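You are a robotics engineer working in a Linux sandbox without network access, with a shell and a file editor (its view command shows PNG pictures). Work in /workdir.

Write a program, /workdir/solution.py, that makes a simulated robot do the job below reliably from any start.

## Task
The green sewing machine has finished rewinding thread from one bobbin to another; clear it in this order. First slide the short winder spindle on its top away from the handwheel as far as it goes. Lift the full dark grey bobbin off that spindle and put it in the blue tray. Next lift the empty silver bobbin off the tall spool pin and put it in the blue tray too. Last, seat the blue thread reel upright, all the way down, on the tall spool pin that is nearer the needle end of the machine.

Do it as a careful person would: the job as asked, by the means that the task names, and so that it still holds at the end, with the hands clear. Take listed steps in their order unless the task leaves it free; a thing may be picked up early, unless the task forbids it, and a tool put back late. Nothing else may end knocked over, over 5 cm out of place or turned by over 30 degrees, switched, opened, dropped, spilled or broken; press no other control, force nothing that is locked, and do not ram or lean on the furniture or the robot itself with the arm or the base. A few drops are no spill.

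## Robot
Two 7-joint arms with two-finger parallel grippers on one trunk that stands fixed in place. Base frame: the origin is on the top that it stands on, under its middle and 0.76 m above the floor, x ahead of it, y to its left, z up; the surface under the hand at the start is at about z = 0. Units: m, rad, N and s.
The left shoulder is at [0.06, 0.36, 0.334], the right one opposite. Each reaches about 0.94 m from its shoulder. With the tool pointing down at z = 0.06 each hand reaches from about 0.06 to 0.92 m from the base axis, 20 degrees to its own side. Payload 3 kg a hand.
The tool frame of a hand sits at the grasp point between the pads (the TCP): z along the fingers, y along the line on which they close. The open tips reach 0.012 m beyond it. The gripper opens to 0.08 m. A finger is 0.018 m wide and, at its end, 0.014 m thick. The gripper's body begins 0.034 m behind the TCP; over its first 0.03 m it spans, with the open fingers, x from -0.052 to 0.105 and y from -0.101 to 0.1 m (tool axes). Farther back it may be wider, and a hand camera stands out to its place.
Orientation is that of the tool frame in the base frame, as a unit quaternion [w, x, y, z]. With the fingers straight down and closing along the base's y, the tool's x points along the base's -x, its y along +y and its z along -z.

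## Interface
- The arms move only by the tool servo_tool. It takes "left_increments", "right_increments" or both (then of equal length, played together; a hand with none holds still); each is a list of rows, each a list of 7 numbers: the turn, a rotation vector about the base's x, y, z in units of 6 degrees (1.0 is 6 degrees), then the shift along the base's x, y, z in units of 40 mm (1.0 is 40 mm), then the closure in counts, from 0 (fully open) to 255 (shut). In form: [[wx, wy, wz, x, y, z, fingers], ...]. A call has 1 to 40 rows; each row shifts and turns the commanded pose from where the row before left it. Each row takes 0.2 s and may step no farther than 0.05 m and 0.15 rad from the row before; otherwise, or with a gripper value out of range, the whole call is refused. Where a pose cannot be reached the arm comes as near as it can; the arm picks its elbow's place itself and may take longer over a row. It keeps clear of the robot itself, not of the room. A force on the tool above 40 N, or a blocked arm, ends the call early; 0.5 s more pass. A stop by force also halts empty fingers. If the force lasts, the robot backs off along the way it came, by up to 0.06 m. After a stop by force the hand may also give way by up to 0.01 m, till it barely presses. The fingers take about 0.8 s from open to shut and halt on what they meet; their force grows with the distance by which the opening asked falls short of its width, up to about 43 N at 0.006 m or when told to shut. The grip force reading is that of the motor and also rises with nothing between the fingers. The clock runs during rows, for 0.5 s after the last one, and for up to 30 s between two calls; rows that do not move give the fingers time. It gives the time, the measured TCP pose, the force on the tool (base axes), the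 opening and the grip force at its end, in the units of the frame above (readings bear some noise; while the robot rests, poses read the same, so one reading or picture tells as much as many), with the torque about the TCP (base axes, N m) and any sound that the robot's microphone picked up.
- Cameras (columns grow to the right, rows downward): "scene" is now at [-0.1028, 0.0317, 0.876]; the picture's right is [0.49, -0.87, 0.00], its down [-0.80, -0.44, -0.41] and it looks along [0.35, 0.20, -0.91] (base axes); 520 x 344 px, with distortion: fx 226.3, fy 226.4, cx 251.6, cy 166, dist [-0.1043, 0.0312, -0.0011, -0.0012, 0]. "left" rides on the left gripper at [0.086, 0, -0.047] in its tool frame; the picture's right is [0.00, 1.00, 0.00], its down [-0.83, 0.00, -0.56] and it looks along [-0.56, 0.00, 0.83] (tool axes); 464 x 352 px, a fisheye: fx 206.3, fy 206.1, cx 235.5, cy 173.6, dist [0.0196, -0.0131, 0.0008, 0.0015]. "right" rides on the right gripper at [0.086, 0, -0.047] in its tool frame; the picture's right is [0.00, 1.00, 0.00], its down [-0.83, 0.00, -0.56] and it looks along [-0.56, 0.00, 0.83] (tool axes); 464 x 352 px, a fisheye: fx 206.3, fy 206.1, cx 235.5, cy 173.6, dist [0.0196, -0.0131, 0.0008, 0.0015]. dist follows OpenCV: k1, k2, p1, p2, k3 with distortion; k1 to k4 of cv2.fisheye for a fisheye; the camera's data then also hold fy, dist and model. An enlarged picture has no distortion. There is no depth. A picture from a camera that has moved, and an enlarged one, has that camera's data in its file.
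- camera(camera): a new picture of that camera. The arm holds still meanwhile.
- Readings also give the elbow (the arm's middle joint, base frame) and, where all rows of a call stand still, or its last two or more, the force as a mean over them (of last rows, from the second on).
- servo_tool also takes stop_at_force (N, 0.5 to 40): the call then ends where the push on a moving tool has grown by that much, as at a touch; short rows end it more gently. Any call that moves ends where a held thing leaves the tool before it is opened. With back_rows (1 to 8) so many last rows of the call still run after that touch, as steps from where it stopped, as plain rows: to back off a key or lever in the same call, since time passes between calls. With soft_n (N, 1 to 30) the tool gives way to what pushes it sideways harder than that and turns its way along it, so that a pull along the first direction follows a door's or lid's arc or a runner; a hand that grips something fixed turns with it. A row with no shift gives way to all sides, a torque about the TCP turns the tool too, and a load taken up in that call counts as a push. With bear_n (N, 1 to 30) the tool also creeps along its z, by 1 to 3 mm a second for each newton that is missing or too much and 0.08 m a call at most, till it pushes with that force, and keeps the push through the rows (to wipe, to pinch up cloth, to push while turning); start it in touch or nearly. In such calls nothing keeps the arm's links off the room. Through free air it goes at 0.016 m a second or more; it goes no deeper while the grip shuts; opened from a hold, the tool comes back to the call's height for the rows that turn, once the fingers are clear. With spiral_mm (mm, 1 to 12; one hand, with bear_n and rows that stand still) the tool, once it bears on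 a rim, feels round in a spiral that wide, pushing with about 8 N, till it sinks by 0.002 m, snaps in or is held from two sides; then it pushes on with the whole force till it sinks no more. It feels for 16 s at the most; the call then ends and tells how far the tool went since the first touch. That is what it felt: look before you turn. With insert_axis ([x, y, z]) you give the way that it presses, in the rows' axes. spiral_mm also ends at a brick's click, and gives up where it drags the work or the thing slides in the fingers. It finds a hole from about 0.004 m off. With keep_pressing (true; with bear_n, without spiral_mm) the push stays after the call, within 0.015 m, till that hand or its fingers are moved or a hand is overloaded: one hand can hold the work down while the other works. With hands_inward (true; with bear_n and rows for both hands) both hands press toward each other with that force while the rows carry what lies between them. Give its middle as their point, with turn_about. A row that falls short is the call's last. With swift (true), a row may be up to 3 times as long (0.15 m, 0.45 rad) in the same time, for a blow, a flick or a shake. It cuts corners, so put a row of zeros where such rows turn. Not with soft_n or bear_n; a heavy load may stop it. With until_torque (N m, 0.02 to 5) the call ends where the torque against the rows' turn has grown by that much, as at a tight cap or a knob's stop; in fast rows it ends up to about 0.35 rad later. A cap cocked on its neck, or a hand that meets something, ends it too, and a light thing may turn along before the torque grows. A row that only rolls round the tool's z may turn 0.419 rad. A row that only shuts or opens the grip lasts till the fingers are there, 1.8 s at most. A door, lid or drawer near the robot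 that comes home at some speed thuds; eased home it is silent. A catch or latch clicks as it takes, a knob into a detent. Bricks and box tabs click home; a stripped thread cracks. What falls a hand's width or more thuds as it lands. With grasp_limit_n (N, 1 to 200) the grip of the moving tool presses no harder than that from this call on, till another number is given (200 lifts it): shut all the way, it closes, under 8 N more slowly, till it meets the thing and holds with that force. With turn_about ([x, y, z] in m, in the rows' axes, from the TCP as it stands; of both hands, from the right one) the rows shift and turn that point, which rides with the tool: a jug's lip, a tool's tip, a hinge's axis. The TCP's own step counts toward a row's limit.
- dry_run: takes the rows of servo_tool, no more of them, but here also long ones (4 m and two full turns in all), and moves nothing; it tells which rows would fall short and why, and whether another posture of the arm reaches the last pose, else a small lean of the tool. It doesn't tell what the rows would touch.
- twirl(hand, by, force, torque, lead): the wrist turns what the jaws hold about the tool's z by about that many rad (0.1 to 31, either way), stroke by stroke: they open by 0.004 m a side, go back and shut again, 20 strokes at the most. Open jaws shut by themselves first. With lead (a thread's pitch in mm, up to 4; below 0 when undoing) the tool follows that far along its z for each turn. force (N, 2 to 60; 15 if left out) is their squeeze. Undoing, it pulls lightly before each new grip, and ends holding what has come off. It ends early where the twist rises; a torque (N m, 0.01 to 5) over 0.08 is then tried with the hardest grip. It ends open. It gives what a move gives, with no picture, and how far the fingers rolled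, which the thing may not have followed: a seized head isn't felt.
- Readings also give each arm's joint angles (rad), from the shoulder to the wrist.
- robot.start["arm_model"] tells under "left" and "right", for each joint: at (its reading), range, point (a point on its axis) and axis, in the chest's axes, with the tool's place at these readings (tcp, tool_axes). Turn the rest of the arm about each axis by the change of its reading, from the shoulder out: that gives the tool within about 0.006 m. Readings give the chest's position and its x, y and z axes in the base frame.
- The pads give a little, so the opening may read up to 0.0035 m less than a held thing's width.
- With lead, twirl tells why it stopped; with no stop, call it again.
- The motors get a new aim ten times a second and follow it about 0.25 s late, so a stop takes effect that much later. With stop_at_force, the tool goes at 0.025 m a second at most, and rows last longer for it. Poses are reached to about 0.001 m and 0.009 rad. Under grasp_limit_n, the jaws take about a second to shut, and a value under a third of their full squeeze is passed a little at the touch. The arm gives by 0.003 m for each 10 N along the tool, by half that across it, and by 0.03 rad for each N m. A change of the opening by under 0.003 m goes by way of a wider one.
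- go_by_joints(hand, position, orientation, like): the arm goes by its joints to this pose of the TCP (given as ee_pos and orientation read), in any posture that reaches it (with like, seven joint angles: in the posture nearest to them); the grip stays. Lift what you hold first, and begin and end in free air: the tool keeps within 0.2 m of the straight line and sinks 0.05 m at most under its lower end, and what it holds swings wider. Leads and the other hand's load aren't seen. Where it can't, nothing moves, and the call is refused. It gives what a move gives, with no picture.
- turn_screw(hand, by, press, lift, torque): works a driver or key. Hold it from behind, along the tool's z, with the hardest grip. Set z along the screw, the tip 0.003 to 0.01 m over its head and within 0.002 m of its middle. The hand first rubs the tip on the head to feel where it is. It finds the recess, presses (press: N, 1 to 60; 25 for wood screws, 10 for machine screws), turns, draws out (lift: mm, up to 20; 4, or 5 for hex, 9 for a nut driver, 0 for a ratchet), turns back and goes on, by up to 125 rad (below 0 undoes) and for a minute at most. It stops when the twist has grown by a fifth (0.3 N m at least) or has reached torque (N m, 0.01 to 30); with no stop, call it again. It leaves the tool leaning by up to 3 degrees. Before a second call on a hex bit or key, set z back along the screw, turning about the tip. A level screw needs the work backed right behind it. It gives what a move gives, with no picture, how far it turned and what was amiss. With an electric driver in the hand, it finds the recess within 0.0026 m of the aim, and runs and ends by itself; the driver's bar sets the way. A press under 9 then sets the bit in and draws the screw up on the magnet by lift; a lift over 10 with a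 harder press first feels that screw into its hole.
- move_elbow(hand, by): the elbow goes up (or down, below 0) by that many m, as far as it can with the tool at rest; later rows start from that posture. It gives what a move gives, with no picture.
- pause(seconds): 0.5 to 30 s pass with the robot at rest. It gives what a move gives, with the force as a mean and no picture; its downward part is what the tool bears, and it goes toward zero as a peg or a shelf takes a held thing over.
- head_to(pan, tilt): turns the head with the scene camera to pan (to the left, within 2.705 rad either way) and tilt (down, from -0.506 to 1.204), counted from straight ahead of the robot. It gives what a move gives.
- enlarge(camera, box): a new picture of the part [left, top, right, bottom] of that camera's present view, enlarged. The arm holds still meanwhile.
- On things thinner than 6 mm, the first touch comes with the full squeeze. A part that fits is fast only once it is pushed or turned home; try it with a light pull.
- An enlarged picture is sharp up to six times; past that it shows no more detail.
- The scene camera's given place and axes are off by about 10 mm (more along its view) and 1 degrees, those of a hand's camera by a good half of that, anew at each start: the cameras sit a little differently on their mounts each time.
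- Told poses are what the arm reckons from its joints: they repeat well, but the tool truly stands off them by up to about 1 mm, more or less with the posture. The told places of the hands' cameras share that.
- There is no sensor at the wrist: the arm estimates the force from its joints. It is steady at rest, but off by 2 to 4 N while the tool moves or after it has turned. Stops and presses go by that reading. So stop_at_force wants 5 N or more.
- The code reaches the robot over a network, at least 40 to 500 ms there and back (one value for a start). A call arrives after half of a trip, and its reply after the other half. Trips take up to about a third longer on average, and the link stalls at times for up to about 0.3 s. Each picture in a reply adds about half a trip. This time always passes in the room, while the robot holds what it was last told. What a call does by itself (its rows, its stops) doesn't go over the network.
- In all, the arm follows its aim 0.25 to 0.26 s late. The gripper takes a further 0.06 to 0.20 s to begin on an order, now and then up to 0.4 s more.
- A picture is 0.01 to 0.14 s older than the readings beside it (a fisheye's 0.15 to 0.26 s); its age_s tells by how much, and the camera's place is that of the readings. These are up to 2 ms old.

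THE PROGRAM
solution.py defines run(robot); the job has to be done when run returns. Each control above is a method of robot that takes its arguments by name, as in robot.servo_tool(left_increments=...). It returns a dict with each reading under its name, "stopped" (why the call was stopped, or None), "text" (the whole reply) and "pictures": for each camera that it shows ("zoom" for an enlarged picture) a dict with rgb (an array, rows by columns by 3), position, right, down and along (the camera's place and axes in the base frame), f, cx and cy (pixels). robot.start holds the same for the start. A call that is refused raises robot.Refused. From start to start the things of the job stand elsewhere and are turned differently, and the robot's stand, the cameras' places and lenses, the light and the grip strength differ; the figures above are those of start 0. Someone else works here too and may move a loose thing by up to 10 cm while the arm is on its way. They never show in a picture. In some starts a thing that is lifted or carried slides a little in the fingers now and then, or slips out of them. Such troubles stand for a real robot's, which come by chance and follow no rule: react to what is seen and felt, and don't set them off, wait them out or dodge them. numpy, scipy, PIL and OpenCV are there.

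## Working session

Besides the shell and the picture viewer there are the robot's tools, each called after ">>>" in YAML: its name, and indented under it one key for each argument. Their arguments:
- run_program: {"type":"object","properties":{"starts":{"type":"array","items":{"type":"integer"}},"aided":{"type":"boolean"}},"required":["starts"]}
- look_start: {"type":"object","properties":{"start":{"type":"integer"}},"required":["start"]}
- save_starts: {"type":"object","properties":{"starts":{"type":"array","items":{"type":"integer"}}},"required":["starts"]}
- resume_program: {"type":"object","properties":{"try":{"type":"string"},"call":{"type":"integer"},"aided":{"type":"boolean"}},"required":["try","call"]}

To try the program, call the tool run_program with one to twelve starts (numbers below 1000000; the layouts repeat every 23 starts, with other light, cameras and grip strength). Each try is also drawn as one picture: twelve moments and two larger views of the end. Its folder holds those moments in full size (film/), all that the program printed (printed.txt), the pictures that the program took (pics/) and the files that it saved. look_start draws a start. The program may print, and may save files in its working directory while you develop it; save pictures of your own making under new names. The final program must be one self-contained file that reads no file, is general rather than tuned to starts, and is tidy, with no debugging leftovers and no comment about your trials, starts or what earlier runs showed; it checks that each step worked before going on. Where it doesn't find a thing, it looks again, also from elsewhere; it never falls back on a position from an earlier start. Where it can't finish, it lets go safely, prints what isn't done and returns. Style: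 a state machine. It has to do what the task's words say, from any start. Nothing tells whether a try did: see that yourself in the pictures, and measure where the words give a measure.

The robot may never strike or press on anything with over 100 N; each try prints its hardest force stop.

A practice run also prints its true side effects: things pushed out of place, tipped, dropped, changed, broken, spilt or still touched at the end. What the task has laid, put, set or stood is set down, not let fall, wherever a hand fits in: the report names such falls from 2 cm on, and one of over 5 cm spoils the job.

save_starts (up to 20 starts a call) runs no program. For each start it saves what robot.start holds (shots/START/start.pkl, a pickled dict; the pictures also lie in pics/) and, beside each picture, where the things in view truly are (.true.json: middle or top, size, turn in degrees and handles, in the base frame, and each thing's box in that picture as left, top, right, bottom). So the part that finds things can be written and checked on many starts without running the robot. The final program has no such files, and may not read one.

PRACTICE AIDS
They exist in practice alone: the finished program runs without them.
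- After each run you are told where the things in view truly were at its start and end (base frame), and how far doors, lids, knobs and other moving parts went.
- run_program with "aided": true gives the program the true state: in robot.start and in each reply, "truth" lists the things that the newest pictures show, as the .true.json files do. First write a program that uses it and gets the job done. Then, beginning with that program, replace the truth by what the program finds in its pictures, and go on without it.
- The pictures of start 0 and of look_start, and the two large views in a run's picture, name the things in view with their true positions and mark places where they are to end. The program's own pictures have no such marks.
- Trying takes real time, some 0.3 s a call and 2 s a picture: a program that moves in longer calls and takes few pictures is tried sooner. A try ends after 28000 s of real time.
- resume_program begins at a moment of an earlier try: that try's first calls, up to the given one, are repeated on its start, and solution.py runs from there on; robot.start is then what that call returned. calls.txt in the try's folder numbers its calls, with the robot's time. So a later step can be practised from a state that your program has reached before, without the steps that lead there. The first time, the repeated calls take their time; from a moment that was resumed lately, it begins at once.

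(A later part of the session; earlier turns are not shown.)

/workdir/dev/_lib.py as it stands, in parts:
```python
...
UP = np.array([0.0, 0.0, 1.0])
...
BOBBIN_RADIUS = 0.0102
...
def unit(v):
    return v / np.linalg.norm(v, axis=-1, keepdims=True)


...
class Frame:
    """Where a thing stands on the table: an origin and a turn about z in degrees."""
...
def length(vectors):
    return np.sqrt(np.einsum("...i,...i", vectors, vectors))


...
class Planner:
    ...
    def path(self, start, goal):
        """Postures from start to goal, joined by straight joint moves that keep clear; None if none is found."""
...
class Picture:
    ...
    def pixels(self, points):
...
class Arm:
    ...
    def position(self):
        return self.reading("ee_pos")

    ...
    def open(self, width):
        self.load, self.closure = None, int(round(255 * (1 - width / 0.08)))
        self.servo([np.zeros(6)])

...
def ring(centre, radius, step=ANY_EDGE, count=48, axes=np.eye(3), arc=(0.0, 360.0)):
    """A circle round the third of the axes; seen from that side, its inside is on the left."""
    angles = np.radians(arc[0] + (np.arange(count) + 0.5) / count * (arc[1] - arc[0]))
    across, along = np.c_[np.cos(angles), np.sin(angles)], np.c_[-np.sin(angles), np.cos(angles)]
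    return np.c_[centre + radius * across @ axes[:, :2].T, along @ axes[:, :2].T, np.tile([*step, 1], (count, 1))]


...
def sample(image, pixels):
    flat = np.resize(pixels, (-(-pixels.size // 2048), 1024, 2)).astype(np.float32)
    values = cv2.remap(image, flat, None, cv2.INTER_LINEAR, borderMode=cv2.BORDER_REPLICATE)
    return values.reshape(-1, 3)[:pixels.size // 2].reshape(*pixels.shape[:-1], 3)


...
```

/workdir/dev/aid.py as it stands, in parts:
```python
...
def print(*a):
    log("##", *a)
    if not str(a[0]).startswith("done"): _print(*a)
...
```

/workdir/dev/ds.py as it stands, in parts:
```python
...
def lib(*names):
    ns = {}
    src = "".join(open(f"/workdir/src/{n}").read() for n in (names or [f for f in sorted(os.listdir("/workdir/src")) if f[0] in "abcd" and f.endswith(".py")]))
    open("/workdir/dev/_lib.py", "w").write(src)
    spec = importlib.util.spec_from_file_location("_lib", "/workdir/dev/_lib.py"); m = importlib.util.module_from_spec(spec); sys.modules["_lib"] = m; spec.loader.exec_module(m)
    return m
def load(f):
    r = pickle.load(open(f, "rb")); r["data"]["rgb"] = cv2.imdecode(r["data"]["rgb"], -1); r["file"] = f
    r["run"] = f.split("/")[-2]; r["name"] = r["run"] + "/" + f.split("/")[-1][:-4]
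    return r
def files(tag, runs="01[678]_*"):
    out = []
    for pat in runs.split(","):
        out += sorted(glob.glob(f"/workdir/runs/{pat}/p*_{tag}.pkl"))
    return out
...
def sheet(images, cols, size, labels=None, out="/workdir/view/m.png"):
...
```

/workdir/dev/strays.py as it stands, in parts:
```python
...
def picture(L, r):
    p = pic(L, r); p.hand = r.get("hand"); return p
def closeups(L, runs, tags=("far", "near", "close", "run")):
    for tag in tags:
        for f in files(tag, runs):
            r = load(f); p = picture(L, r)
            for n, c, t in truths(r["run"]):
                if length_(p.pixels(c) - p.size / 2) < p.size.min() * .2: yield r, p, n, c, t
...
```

View /workdir/view/m.png

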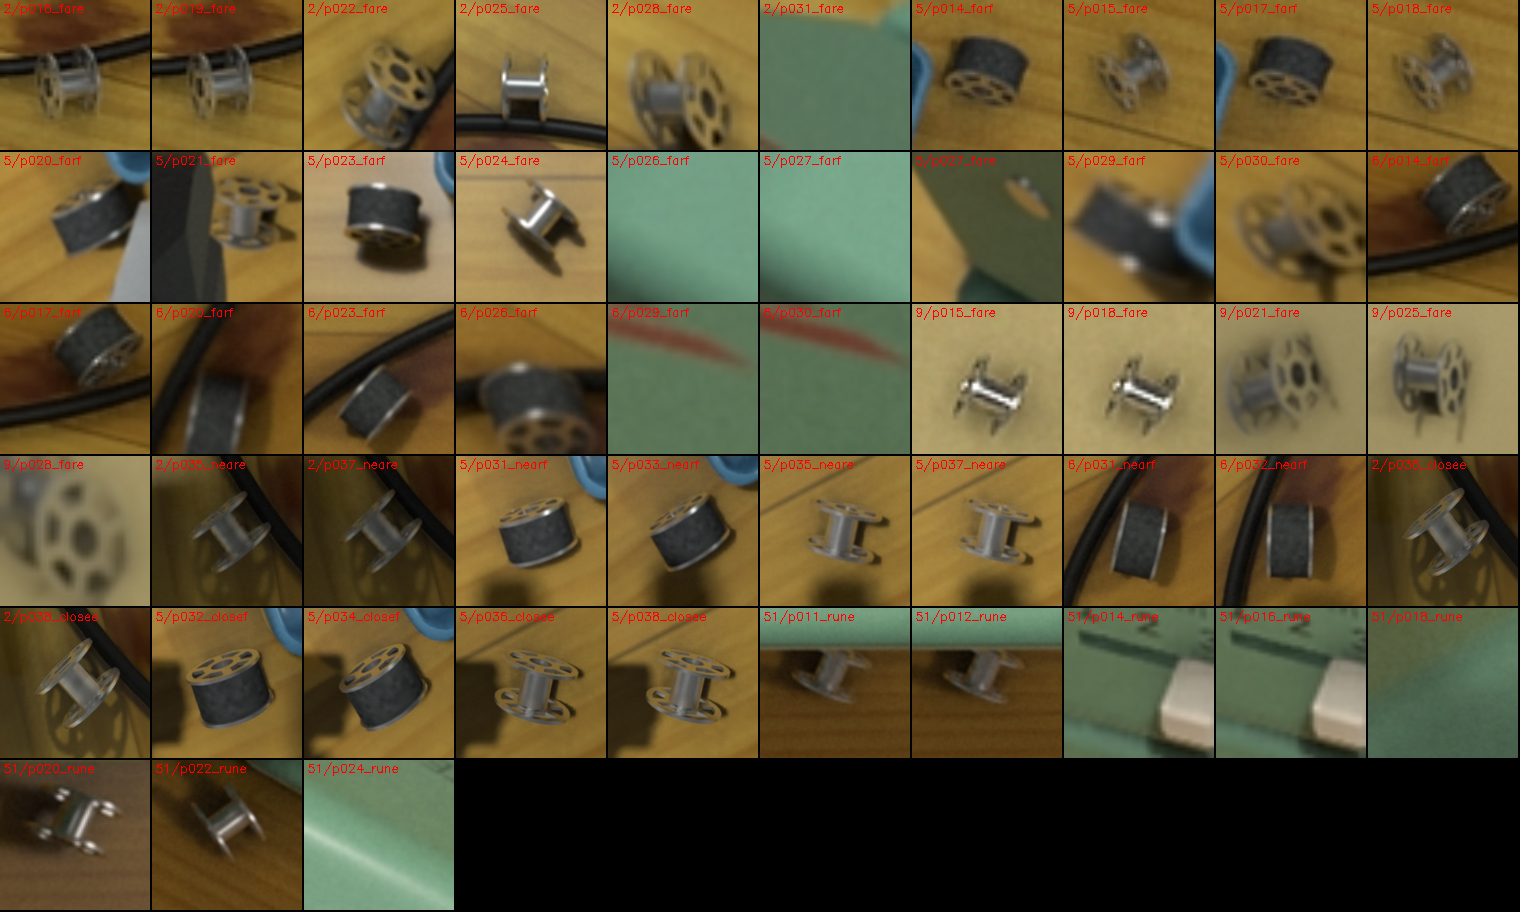

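```bash
cd /workdir && cat > dev/t_onedge.py <<'E'
import sys, time; sys.path.insert(0,'/workdir/dev')
from strays import *
L=lib(); globals().update({k:v for k,v in vars(L).items() if not k.startswith('_') and k not in ('sample',)})
PITCH=0.0004
def plan(picture, middle, radius, pitch):
    ticks = np.arange(-round(radius/pitch), round(radius/pitch)+1)*pitch
    points = middle + np.stack(np.meshgrid(ticks, ticks), axis=-1) @ np.eye(3)[:2]
    return points, L.sample(picture.tones, picture.pixels(points))
def silhouette(eye, yaw, core, n=45, face=0.45):
    axis = Frame(0,0,yaw).axes[:,0]; axis = axis*np.sign(axis@eye+1e-9)
    axes = np.c_[UP, np.cross(axis,UP), axis]
    im = np.zeros((2*n+1,2*n+1),np.uint8)
    for radius, ends, shade in ((BOBBIN_RADIUS,(-.006,-.005),face),(core,(-.005,.005),1),(BOBBIN_RADIUS,(.005,.006),face)):
        pts = np.vstack([ring(e*axis, radius, axes=axes)[:,:3] for e in ends])
        cast = (eye + (pts-eye)*(eye[2]/(eye[2]-pts[:,2:])))[:,:2]
        cv2.fillConvexPoly(im, cv2.convexHull(np.round((cast/PITCH+n)*8).astype(np.int32)), int(255*shade), cv2.LINE_8, 3)
    return im.astype(np.float32)/255
def find(picture, middle, radius, core, masked=True, face=0.45, keep=None):
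    n=45
    pts, t = plan(picture, middle, radius+n*PITCH, PITCH)
    grey = -length(t[...,1:]).astype(np.float32)
    best=(-1,)
    for yaw in range(0,180,6):
        s = silhouette(picture.position-middle, yaw, core, n, face)
        mask = cv2.dilate((s>0).astype(np.uint8), cv2.getStructuringElement(cv2.MORPH_ELLIPSE,(19,19))) if masked else None
        sb = cv2.GaussianBlur(s,(0,0),1.2)
        sc = np.nan_to_num(cv2.matchTemplate(grey, sb, cv2.TM_CCOEFF_NORMED, mask=mask))
        i,j = np.unravel_index(sc.argmax(), sc.shape)
        if sc[i,j]>best[0]:
            g = grey[i:i+2*n+1,j:j+2*n+1]
            inner = -g[s>.9].mean() if (s>.9).any() else 1; outer=-np.median(g[(s==0)&(mask>0 if masked else True)])
            best=(float(sc[i,j]), pts[i+n,j+n], yaw, inner, outer, g, sb)
    return best
CORES={"full":0.0096,"empty":0.0043}
if __name__=="__main__":
    ims,labs=[],[]
    for r,p,n,c,t in closeups(L,"057_*,056_*,052_*,053_*"):
        if t!=90: continue
        t0=time.time(); b=find(p,c+(0.002,-0.001,0.001),0.008,CORES[n])
        print(f"{r['name']:32s} {n:5s} d {np.linalg.norm(c-p.position):.2f} off-vert {np.degrees(np.arccos(unit(p.position-c)[2])):.0f} ncc {b[0]:.2f} err {np.linalg.norm((b[1]-c)[:2])*1000:.1f} yaw {b[2]} sat {b[3]:.2f}/{b[4]:.2f} {time.time()-t0:.2f}s")
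        ims+= [np.hstack([(b[5]+0.9)*280, b[6]*255])]; labs.append(f"{b[0]:.2f}")
    sheet(ims,10,180,labs)
E
OPENBLAS_NUM_THREADS=1 python dev/t_onedge.py | cut -c5-
```

```text
start2/p016_far              empty d 1.01 off-vert 31 ncc 0.78 err 3.2 yaw 120 sat 0.09/0.71 0.71s
start2/p019_far              empty d 1.01 off-vert 31 ncc 0.78 err 2.7 yaw 114 sat 0.09/0.70 0.71s
start2/p022_far              empty d 0.58 off-vert 31 ncc 0.65 err 6.4 yaw 120 sat 0.18/0.70 0.74s
start2/p025_far              empty d 0.50 off-vert 6 ncc 0.58 err 2.0 yaw 24 sat 0.18/0.54 0.69s
start2/p028_far              empty d 0.66 off-vert 39 ncc 0.62 err 4.0 yaw 126 sat 0.23/0.67 0.72s
start2/p031_far              empty d 0.76 off-vert 47 ncc 0.41 err 9.0 yaw 114 sat 0.29/0.30 0.71s
start5/p014_far              full  d 0.95 off-vert 25 ncc 0.94 err 1.6 yaw 0 sat 0.10/0.69 0.69s
start5/p015_far              empty d 0.97 off-vert 27 ncc 0.90 err 2.9 yaw 138 sat 0.17/0.73 0.69s
start5/p017_far              full  d 0.95 off-vert 25 ncc 0.94 err 1.8 yaw 0 sat 0.10/0.70 0.69s
start5/p018_far              empty d 0.97 off-vert 27 ncc 0.91 err 2.9 yaw 138 sat 0.16/0.74 0.69s
start5/p020_far              full  d 0.55 off-vert 27 ncc 0.72 err 6.3 yaw 0 sat 0.08/0.63 0.70s
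start5/p021_far              empty d 0.53 off-vert 23 ncc 0.61 err 7.1 yaw 66 sat 0.18/0.64 0.70s
start5/p023_far              full  d 0.52 off-vert 20 ncc 0.68 err 4.8 yaw 162 sat 0.06/0.29 0.69s
start5/p024_far              empty d 0.50 off-vert 9 ncc 0.79 err 5.5 yaw 138 sat 0.13/0.38 0.71s
start5/p026_far              full  d 0.71 off-vert 44 ncc 0.37 err 2.4 yaw 6 sat 0.34/0.35 0.73s
start5/p027_far              full  d 0.71 off-vert 44 ncc 0.40 err 6.5 yaw 84 sat 0.34/0.34 0.70s
start5/p027_far              empty d 0.64 off-vert 37 ncc 0.37 err 8.3 yaw 36 sat 0.35/0.37 0.68s
start5/p029_far              full  d 0.75 off-vert 46 ncc 0.81 err 2.0 yaw 174 sat 0.15/0.61 0.70s
start5/p030_far              empty d 0.70 off-vert 42 ncc 0.83 err 2.7 yaw 150 sat 0.27/0.73 0.71s
start6/p014_far              full  d 1.03 off-vert 33 ncc 0.81 err 10.2 yaw 48 sat 0.07/0.68 0.69s
start6/p017_far              full  d 1.03 off-vert 33 ncc 0.81 err 10.2 yaw 48 sat 0.07/0.68 0.70s
start6/p020_far              full  d 0.60 off-vert 34 ncc 0.87 err 10.0 yaw 42 sat 0.07/0.77 0.70s
start6/p023_far              full  d 0.50 off-vert 10 ncc 0.75 err 7.2 yaw 36 sat 0.07/0.51 0.71s
start6/p026_far              full  d 0.66 off-vert 38 ncc 0.86 err 8.1 yaw 48 sat 0.07/0.65 0.70s
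start6/p029_far              full  d 0.78 off-vert 47 ncc 0.33 err 5.0 yaw 48 sat 0.28/0.32 0.70s
start6/p030_far              full  d 0.78 off-vert 47 ncc 0.28 err 2.4 yaw 30 sat 0.29/0.32 0.69s
start9/p015_far              empty d 0.95 off-vert 26 ncc 0.85 err 3.4 yaw 78 sat 0.12/0.34 0.70s
start9/p018_far              empty d 0.95 off-vert 26 ncc 0.86 err 3.4 yaw 78 sat 0.12/0.34 0.78s
start9/p021_far              empty d 0.57 off-vert 34 ncc 0.81 err 4.3 yaw 78 sat 0.11/0.34 0.79s
start9/p025_far              empty d 0.53 off-vert 25 ncc 0.84 err 4.1 yaw 90 sat 0.11/0.33 0.75s
start9/p028_far              empty d 0.75 off-vert 48 ncc 0.80 err 8.7 yaw 114 sat 0.14/0.33 0.71s
start2/p035_near             empty d 0.18 off-vert 11 ncc 0.57 err 1.3 yaw 120 sat 0.16/0.62 0.82s
start2/p037_near             empty d 0.18 off-vert 11 ncc 0.58 err 1.3 yaw 120 sat 0.16/0.63 0.74s
start5/p031_near             full  d 0.18 off-vert 12 ncc 0.94 err 1.0 yaw 174 sat 0.07/0.64 0.78s
start5/p033_near             full  d 0.18 off-vert 11 ncc 0.93 err 1.1 yaw 0 sat 0.06/0.63 0.70s
start5/p035_near             empty d 0.18 off-vert 11 ncc 0.86 err 1.4 yaw 144 sat 0.16/0.67 0.71s
start5/p037_near             empty d 0.18 off-vert 11 ncc 0.86 err 1.8 yaw 138 sat 0.16/0.67 0.71s
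start6/p031_near             full  d 0.18 off-vert 13 ncc 0.80 err 1.7 yaw 48 sat 0.06/0.59 0.90s
start6/p032_near             full  d 0.18 off-vert 13 ncc 0.78 err 1.6 yaw 42 sat 0.07/0.55 0.71s
start2/p036_close            empty d 0.12 off-vert 17 ncc 0.55 err 0.4 yaw 126 sat 0.16/0.60 0.79s
start2/p038_close            empty d 0.12 off-vert 16 ncc 0.55 err 0.2 yaw 126 sat 0.17/0.60 0.72s
start5/p032_close            full  d 0.12 off-vert 18 ncc 0.92 err 0.4 yaw 174 sat 0.05/0.67 0.70s
start5/p034_close            full  d 0.12 off-vert 18 ncc 0.92 err 0.7 yaw 174 sat 0.06/0.65 0.71s
start5/p036_close            empty d 0.12 off-vert 17 ncc 0.79 err 1.3 yaw 138 sat 0.16/0.68 0.71s
start5/p038_close            empty d 0.12 off-vert 17 ncc 0.79 err 1.6 yaw 138 sat 0.15/0.68 0.70s
start51/p011_run             empty d 0.54 off-vert 10 ncc 0.68 err 4.2 yaw 156 sat 0.15/0.62 0.75s
start51/p012_run             empty d 0.54 off-vert 10 ncc 0.68 err 4.2 yaw 156 sat 0.15/0.62 0.75s
start51/p014_run             empty d 1.06 off-vert 36 ncc 0.42 err 9.0 yaw 138 sat 0.09/0.31 0.76s
start51/p016_run             empty d 1.06 off-vert 36 ncc 0.43 err 9.0 yaw 138 sat 0.09/0.30 0.84s
start51/p018_run             empty d 0.57 off-vert 29 ncc 0.36 err 10.3 yaw 114 sat 0.27/0.28 0.74s
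start51/p020_run             empty d 0.56 off-vert 28 ncc 0.65 err 4.2 yaw 156 sat 0.14/0.32 0.71s
start51/p022_run             empty d 0.53 off-vert 11 ncc 0.83 err 4.2 yaw 156 sat 0.15/0.69 0.80s
start51/p024_run             empty d 0.62 off-vert 31 ncc 0.47 err 9.8 yaw 66 sat 0.23/0.28 0.76s
start1002/p008_run           empty d 0.26 off-vert 20 ncc 0.38 err 2.7 yaw 132 sat 0.16/0.30 0.74s
start1002/p009_run           empty d 0.29 off-vert 9 ncc 0.70 err 1.0 yaw 18 sat 0.15/0.41 0.74s
start1002/p010_run           empty d 0.26 off-vert 20 ncc 0.69 err 0.7 yaw 12 sat 0.18/0.52 0.80s
start1002/p011_run           empty d 0.29 off-vert 9 ncc 0.75 err 1.6 yaw 18 sat 0.19/0.51 0.74s
start1002/p012_run           empty d 0.26 off-vert 20 ncc 0.78 err 1.6 yaw 18 sat 0.22/0.63 0.90s
start1002/p013_run           empty d 0.29 off-vert 9 ncc 0.79 err 1.3 yaw 12 sat 0.18/0.55 0.79s
start1002/p014_run           empty d 0.26 off-vert 20 ncc 0.83 err 1.6 yaw 18 sat 0.19/0.71 0.73s
start1002/p015_run           empty d 0.29 off-vert 9 ncc 0.82 err 1.2 yaw 12 sat 0.18/0.61 0.73s
start1002/p016_run           empty d 0.26 off-vert 20 ncc 0.83 err 1.3 yaw 18 sat 0.18/0.72 0.76s
start1002/p017_run           empty d 0.29 off-vert 9 ncc 0.83 err 1.6 yaw 18 sat 0.18/0.63 0.73s
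start1002/p018_run           empty d 0.17 off-vert 32 ncc 0.36 err 4.5 yaw 150 sat 0.21/0.44 0.73s
start1002/p019_run           empty d 0.19 off-vert 13 ncc 0.75 err 1.1 yaw 18 sat 0.17/0.58 0.75s
start1002/p020_run           empty d 0.17 off-vert 32 ncc 0.63 err 1.1 yaw 6 sat 0.19/0.58 0.72s
start1002/p021_run           empty d 0.19 off-vert 13 ncc 0.79 err 1.0 yaw 12 sat 0.17/0.57 0.71s
start1002/p022_run           empty d 0.17 off-vert 32 ncc 0.71 err 3.8 yaw 102 sat 0.08/0.67 0.73s
start1002/p023_run           empty d 0.19 off-vert 13 ncc 0.74 err 1.1 yaw 12 sat 0.21/0.57 0.71s
start1002/p024_run           empty d 0.17 off-vert 32 ncc 0.79 err 1.3 yaw 18 sat 0.18/0.76 0.73s
start1002/p025_run           empty d 0.19 off-vert 13 ncc 0.81 err 1.1 yaw 12 sat 0.18/0.64 0.74s
start1002/p026_run           empty d 0.17 off-vert 32 ncc 0.79 err 1.2 yaw 18 sat 0.14/0.76 0.72s
start1002/p027_run           empty d 0.19 off-vert 13 ncc 0.82 err 0.6 yaw 18 sat 0.18/0.67 0.71s
start1002/p028_run           empty d 0.13 off-vert 41 ncc 0.51 err 4.4 yaw 60 sat 0.17/0.55 0.73s
start1002/p029_run           empty d 0.15 off-vert 17 ncc 0.71 err 1.0 yaw 12 sat 0.18/0.57 0.76s
start1002/p030_run           empty d 0.13 off-vert 41 ncc 0.63 err 0.7 yaw 6 sat 0.19/0.61 0.85s
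start1002/p031_run           empty d 0.15 off-vert 17 ncc 0.77 err 0.6 yaw 12 sat 0.16/0.55 0.73s
start1002/p032_run           empty d 0.13 off-vert 41 ncc 0.72 err 1.6 yaw 18 sat 0.23/0.63 0.77s
start1002/p033_run           empty d 0.15 off-vert 17 ncc 0.74 err 1.1 yaw 18 sat 0.22/0.58 0.72s
start1002/p034_run           empty d 0.13 off-vert 41 ncc 0.67 err 1.3 yaw 18 sat 0.18/0.71 0.71s
start1002/p035_run           empty d 0.15 off-vert 17 ncc 0.80 err 1.0 yaw 12 sat 0.16/0.64 0.70s
start1002/p036_run           empty d 0.13 off-vert 41 ncc 0.68 err 0.8 yaw 18 sat 0.13/0.69 0.70s
start1002/p037_run           empty d 0.15 off-vert 17 ncc 0.81 err 0.4 yaw 18 sat 0.17/0.70 0.70s
start1008/p008_run           empty d 0.24 off-vert 20 ncc 0.47 err 3.3 yaw 96 sat 0.10/0.23 0.70s
start1008/p009_run           empty d 0.27 off-vert 10 ncc 0.74 err 3.2 yaw 84 sat 0.12/0.36 0.70s
start1008/p010_run           empty d 0.24 off-vert 20 ncc 0.72 err 2.4 yaw 84 sat 0.15/0.52 0.77s
start1008/p011_run           empty d 0.27 off-vert 10 ncc 0.79 err 2.5 yaw 84 sat 0.15/0.57 0.78s
start1008/p012_run           empty d 0.24 off-vert 20 ncc 0.81 err 2.0 yaw 84 sat 0.15/0.69 0.73s
start1008/p013_run           empty d 0.27 off-vert 10 ncc 0.82 err 2.9 yaw 84 sat 0.14/0.59 0.82s
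start1008/p014_run           empty d 0.24 off-vert 20 ncc 0.81 err 1.2 yaw 84 sat 0.15/0.70 0.73s
start1008/p015_run           empty d 0.27 off-vert 10 ncc 0.83 err 1.6 yaw 84 sat 0.17/0.66 0.74s
start1008/p016_run           empty d 0.24 off-vert 20 ncc 0.84 err 0.8 yaw 84 sat 0.18/0.78 0.74s
start1008/p017_run           empty d 0.27 off-vert 10 ncc 0.83 err 1.2 yaw 84 sat 0.18/0.70 0.72s
start1008/p018_run           empty d 0.17 off-vert 16 ncc 0.65 err 2.6 yaw 84 sat 0.15/0.56 0.72s
start1008/p019_run           empty d 0.15 off-vert 34 ncc 0.77 err 1.7 yaw 78 sat 0.19/0.76 0.71s
start1008/p020_run           empty d 0.15 off-vert 34 ncc 0.77 err 1.6 yaw 84 sat 0.19/0.73 0.72s
start1008/p021_run           empty d 0.14 off-vert 20 ncc 0.79 err 1.0 yaw 84 sat 0.16/0.72 0.71s
start1008/p022_run           empty d 0.12 off-vert 44 ncc 0.70 err 2.0 yaw 84 sat 0.20/0.69 0.70s
start1008/p023_run           empty d 0.12 off-vert 45 ncc 0.68 err 1.2 yaw 84 sat 0.20/0.67 0.70s
```

View /workdir/view/m.png

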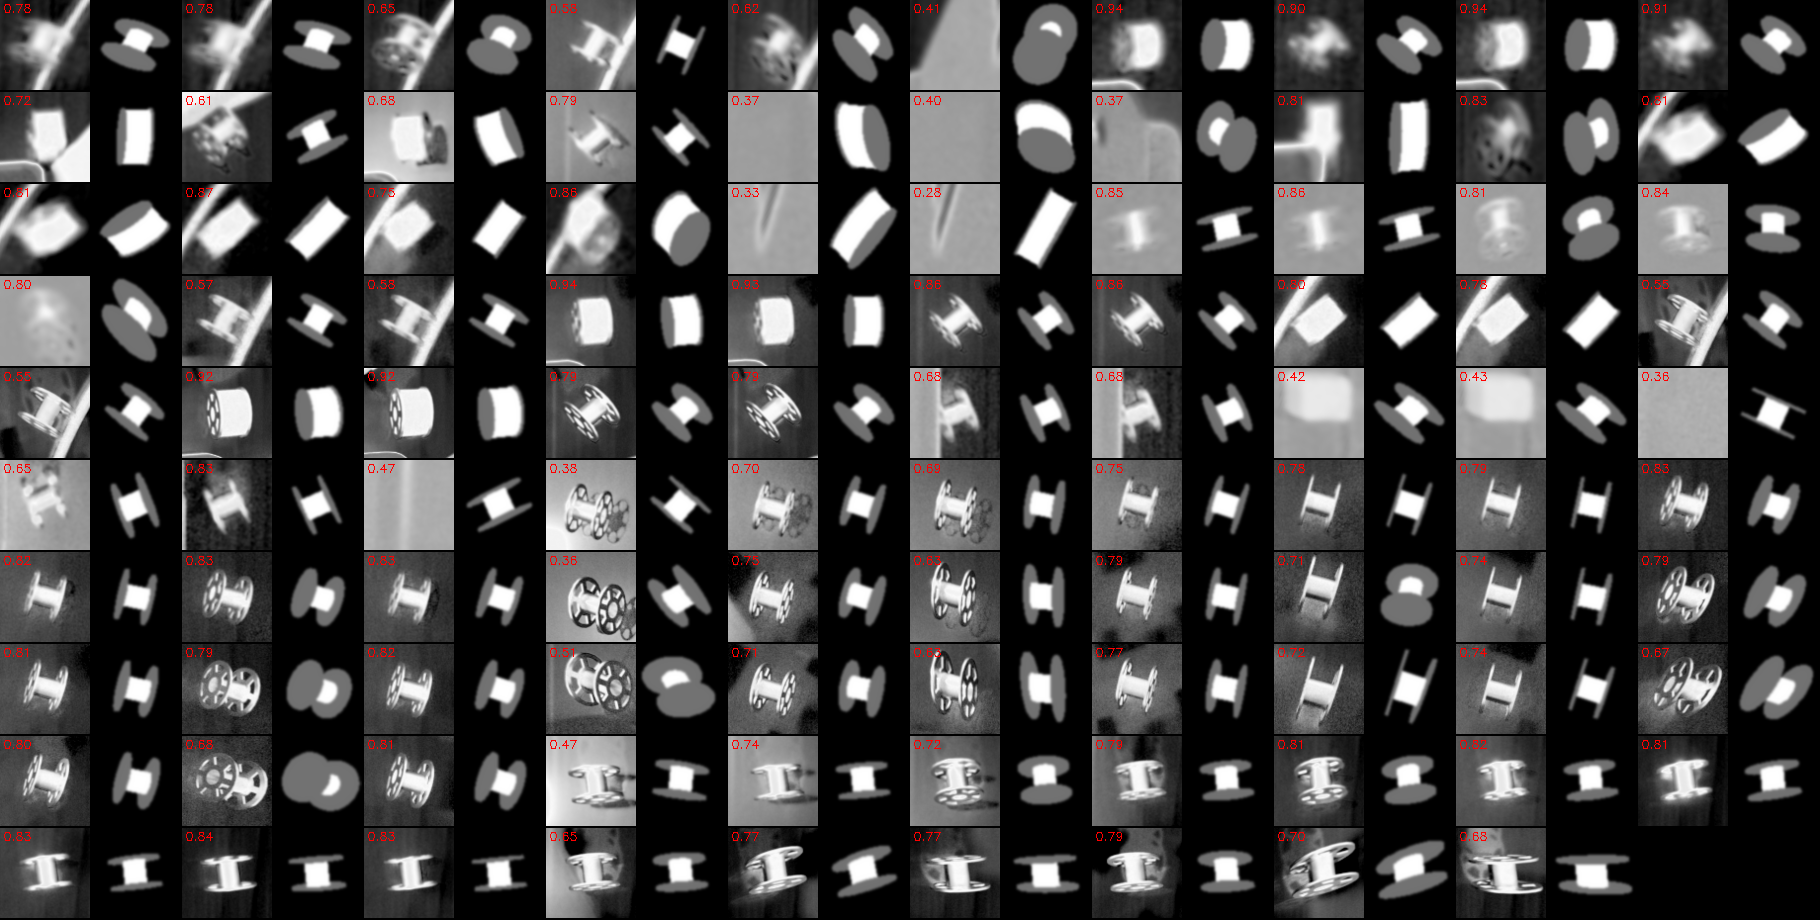

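```bash
cd /workdir && cat > dev/t_onedge_neg.py <<'E'
import sys; sys.path.insert(0,'/workdir/dev')
from t_onedge import *
part=int(sys.argv[1])
fs=files("spot_bobbin","036_start3,047_start55,047_start57,039_start54,039_start51,039_start55,047_start52")
print(len(fs)); out=[]
for f in fs[part::2]:
    r=load(f); p=picture(L,r)
    # the place aimed at: centre ray on z=.012 (or the deck)
    d=r['data']; ray=np.array([(p.size[0]/2-d['cx'])/d['f'],(p.size[1]/2-d['cy'])/d['f'],1])@p.axes
    c=p.position+ray*(0.0102-p.position[2])/ray[2]
    for n in CORES:
        b=find(p,c,0.008,CORES[n]); u=np.clip(p.pixels(b[1]).astype(int),60,p.size-60)
        out.append((b[0],n,b[1],b[2],b[3],b[4],r['name'],p.rgb[u[1]-60:u[1]+60,u[0]-60:u[0]+60].astype(np.uint8),c))
pickle.dump(out,open(f"/workdir/dev/neg{part}.pkl","wb"))
E
export OPENBLAS_NUM_THREADS=1; (timeout 570 python dev/t_onedge_neg.py 0 & timeout 570 python dev/t_onedge_neg.py 1; wait); ls -la dev/neg*.pkl
```

```text
ls: cannot access 'dev/neg*.pkl': No such file or directory
```

```bash
cd /workdir; wc -l src/*.py; cat dev/mk.sh; cat src/a_head.py
```

```text
  119 src/a_head.py
  309 src/b_plan.py
  270 src/c_robot.py
  148 src/d1_fit.py
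  232 src/d2_see.py
  668 src/e_job.py
 1746 total
#!/bin/bash
# usage: mk.sh [extra files]
cd /workdir; cat src/a_head.py src/b_plan.py src/c_robot.py src/d1_fit.py src/d2_see.py src/e_job.py "$@" > solution.py; python3 -m py_compile solution.py
"""Clears the sewing machine after rewinding.

The winder spindle is slid to its stop, the full and the empty bobbin go into the tray, and the thread reel is
seated on the spool pin at the needle end. The job is a state machine (class Job); each state checks its result.
Lengths are in metres; a hand's attitude is given as a yaw and a lean in degrees (see attitude).
"""
from dataclasses import dataclass
from functools import cached_property

import cv2
import numpy as np
from scipy.optimize import least_squares
from scipy.spatial import cKDTree
from scipy.spatial.distance import cdist
from scipy.spatial.transform import Rotation

UP = np.array([0.0, 0.0, 1.0])

# The machine, in its own frame: the origin on the table under the spool pin at the needle end, x toward its back,
# y from the handwheel toward the needle.
DECK_Z = 0.278
SEAT_Z = 0.279
SEAT_RADIUS = 0.011
PIN_TOP_Z = 0.343
NEEDLE_PIN = np.array([0.0, 0.0, 0.0])
WHEEL_PIN = np.array([0.006, -0.124, 0.0])
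WINDER_ENGAGED = np.array([-0.028, -0.173, 0.0])
WINDER_TRAVEL = 0.011
WINDER_SEAT_Z = 0.281
MACHINE_BOXES = [
    ((-0.096, -0.218, 0.000), (0.050, -0.045, 0.066)),  # base
    ((-0.078, -0.045, 0.000), (0.032, 0.110, 0.024)),  # foot plate
    ((-0.063, -0.070, 0.000), (0.030, 0.160, 0.068)),  # free arm
    ((-0.074, -0.206, 0.000), (0.028, -0.058, 0.282)),  # pillar
    ((-0.074, -0.060, 0.185), (0.028, 0.187, 0.282)),  # upper arm
    ((-0.074, -0.008, 0.140), (0.028, 0.187, 0.200)),  # head
    ((-0.055, 0.050, 0.060), (0.060, 0.140, 0.160)),  # needle and presser foot
    ((-0.100, -0.196, 0.090), (-0.070, -0.095, 0.170)),  # lower controls
    ((-0.086, -0.140, 0.190), (-0.070, 0.120, 0.270)),  # upper controls
    ((-0.058, -0.228, 0.180), (0.018, -0.200, 0.258)),  # handwheel
    ((-0.045, 0.060, 0.270), (0.010, 0.120, 0.302)),  # thread guides
    ((0.000, -0.250, 0.000), (0.042, -0.210, 0.050)),  # plug
]

BOBBIN_RADIUS = 0.0102
BOBBIN_HEIGHT = 0.012
REEL_RADIUS = 0.0146
REEL_HEIGHT = 0.056
REEL_FLANGE = 0.0027
REEL_THREAD_RADIUS = 0.0134
REEL_HOLE_RADIUS = 0.0034
REEL_LYING_Z = 0.0135
TRAY_HALF = np.array([0.0426, 0.06])
TRAY_FLOOR_HALF = np.array([0.036, 0.053])
TRAY_FLOOR_Z = 0.003
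TRAY_RIM_Z = 0.022
TRAY_BOX = np.r_[-TRAY_HALF, 0.0], np.r_[TRAY_HALF, TRAY_RIM_Z]

GRIP_N = 35


class Setback(Exception):
    """A step did not work out; the text says what was seen or felt."""


class Refusal(Setback):
    """The robot refused a call and did not move."""


def unit(v):
    return v / np.linalg.norm(v, axis=-1, keepdims=True)


def at_height(point, z):
    return np.array([point[0], point[1], z])


def attitude(yaw, lean):
    """Tool axes with the jaws closing level. At yaw 0 they close along y and the hand leans toward +x,
    its camera uppermost."""
    angles = np.stack(np.broadcast_arrays(yaw, lean), axis=-1)
    return Rotation.from_euler("ZY", angles, degrees=True).as_matrix() @ np.diag([-1.0, 1.0, -1.0])


@dataclass
class Frame:
    """Where a thing stands on the table: an origin and a turn about z in degrees."""
    x: float
    y: float
    yaw: float

    @property
    def axes(self):
        c, s = np.cos(np.radians(self.yaw)), np.sin(np.radians(self.yaw))
        return np.array([[c, -s, 0.0], [s, c, 0.0], [0.0, 0.0, 1.0]])

    def outward(self, points):
        return np.asarray(points) @ self.axes.T + (self.x, self.y, 0.0)

    def inward(self, points):
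        return (np.asarray(points) - (self.x, self.y, 0.0)) @ self.axes


@dataclass
class Reel:
    middle: np.ndarray
    axis: np.ndarray

    @property
    def upright(self):
        return self.axis[2] > 0.7

    @property
    def yaw(self):
        return np.degrees(np.arctan2(self.axis[1], self.axis[0]))

    @property
    def foot(self):
        return self.middle - REEL_HEIGHT / 2 * self.axis
```

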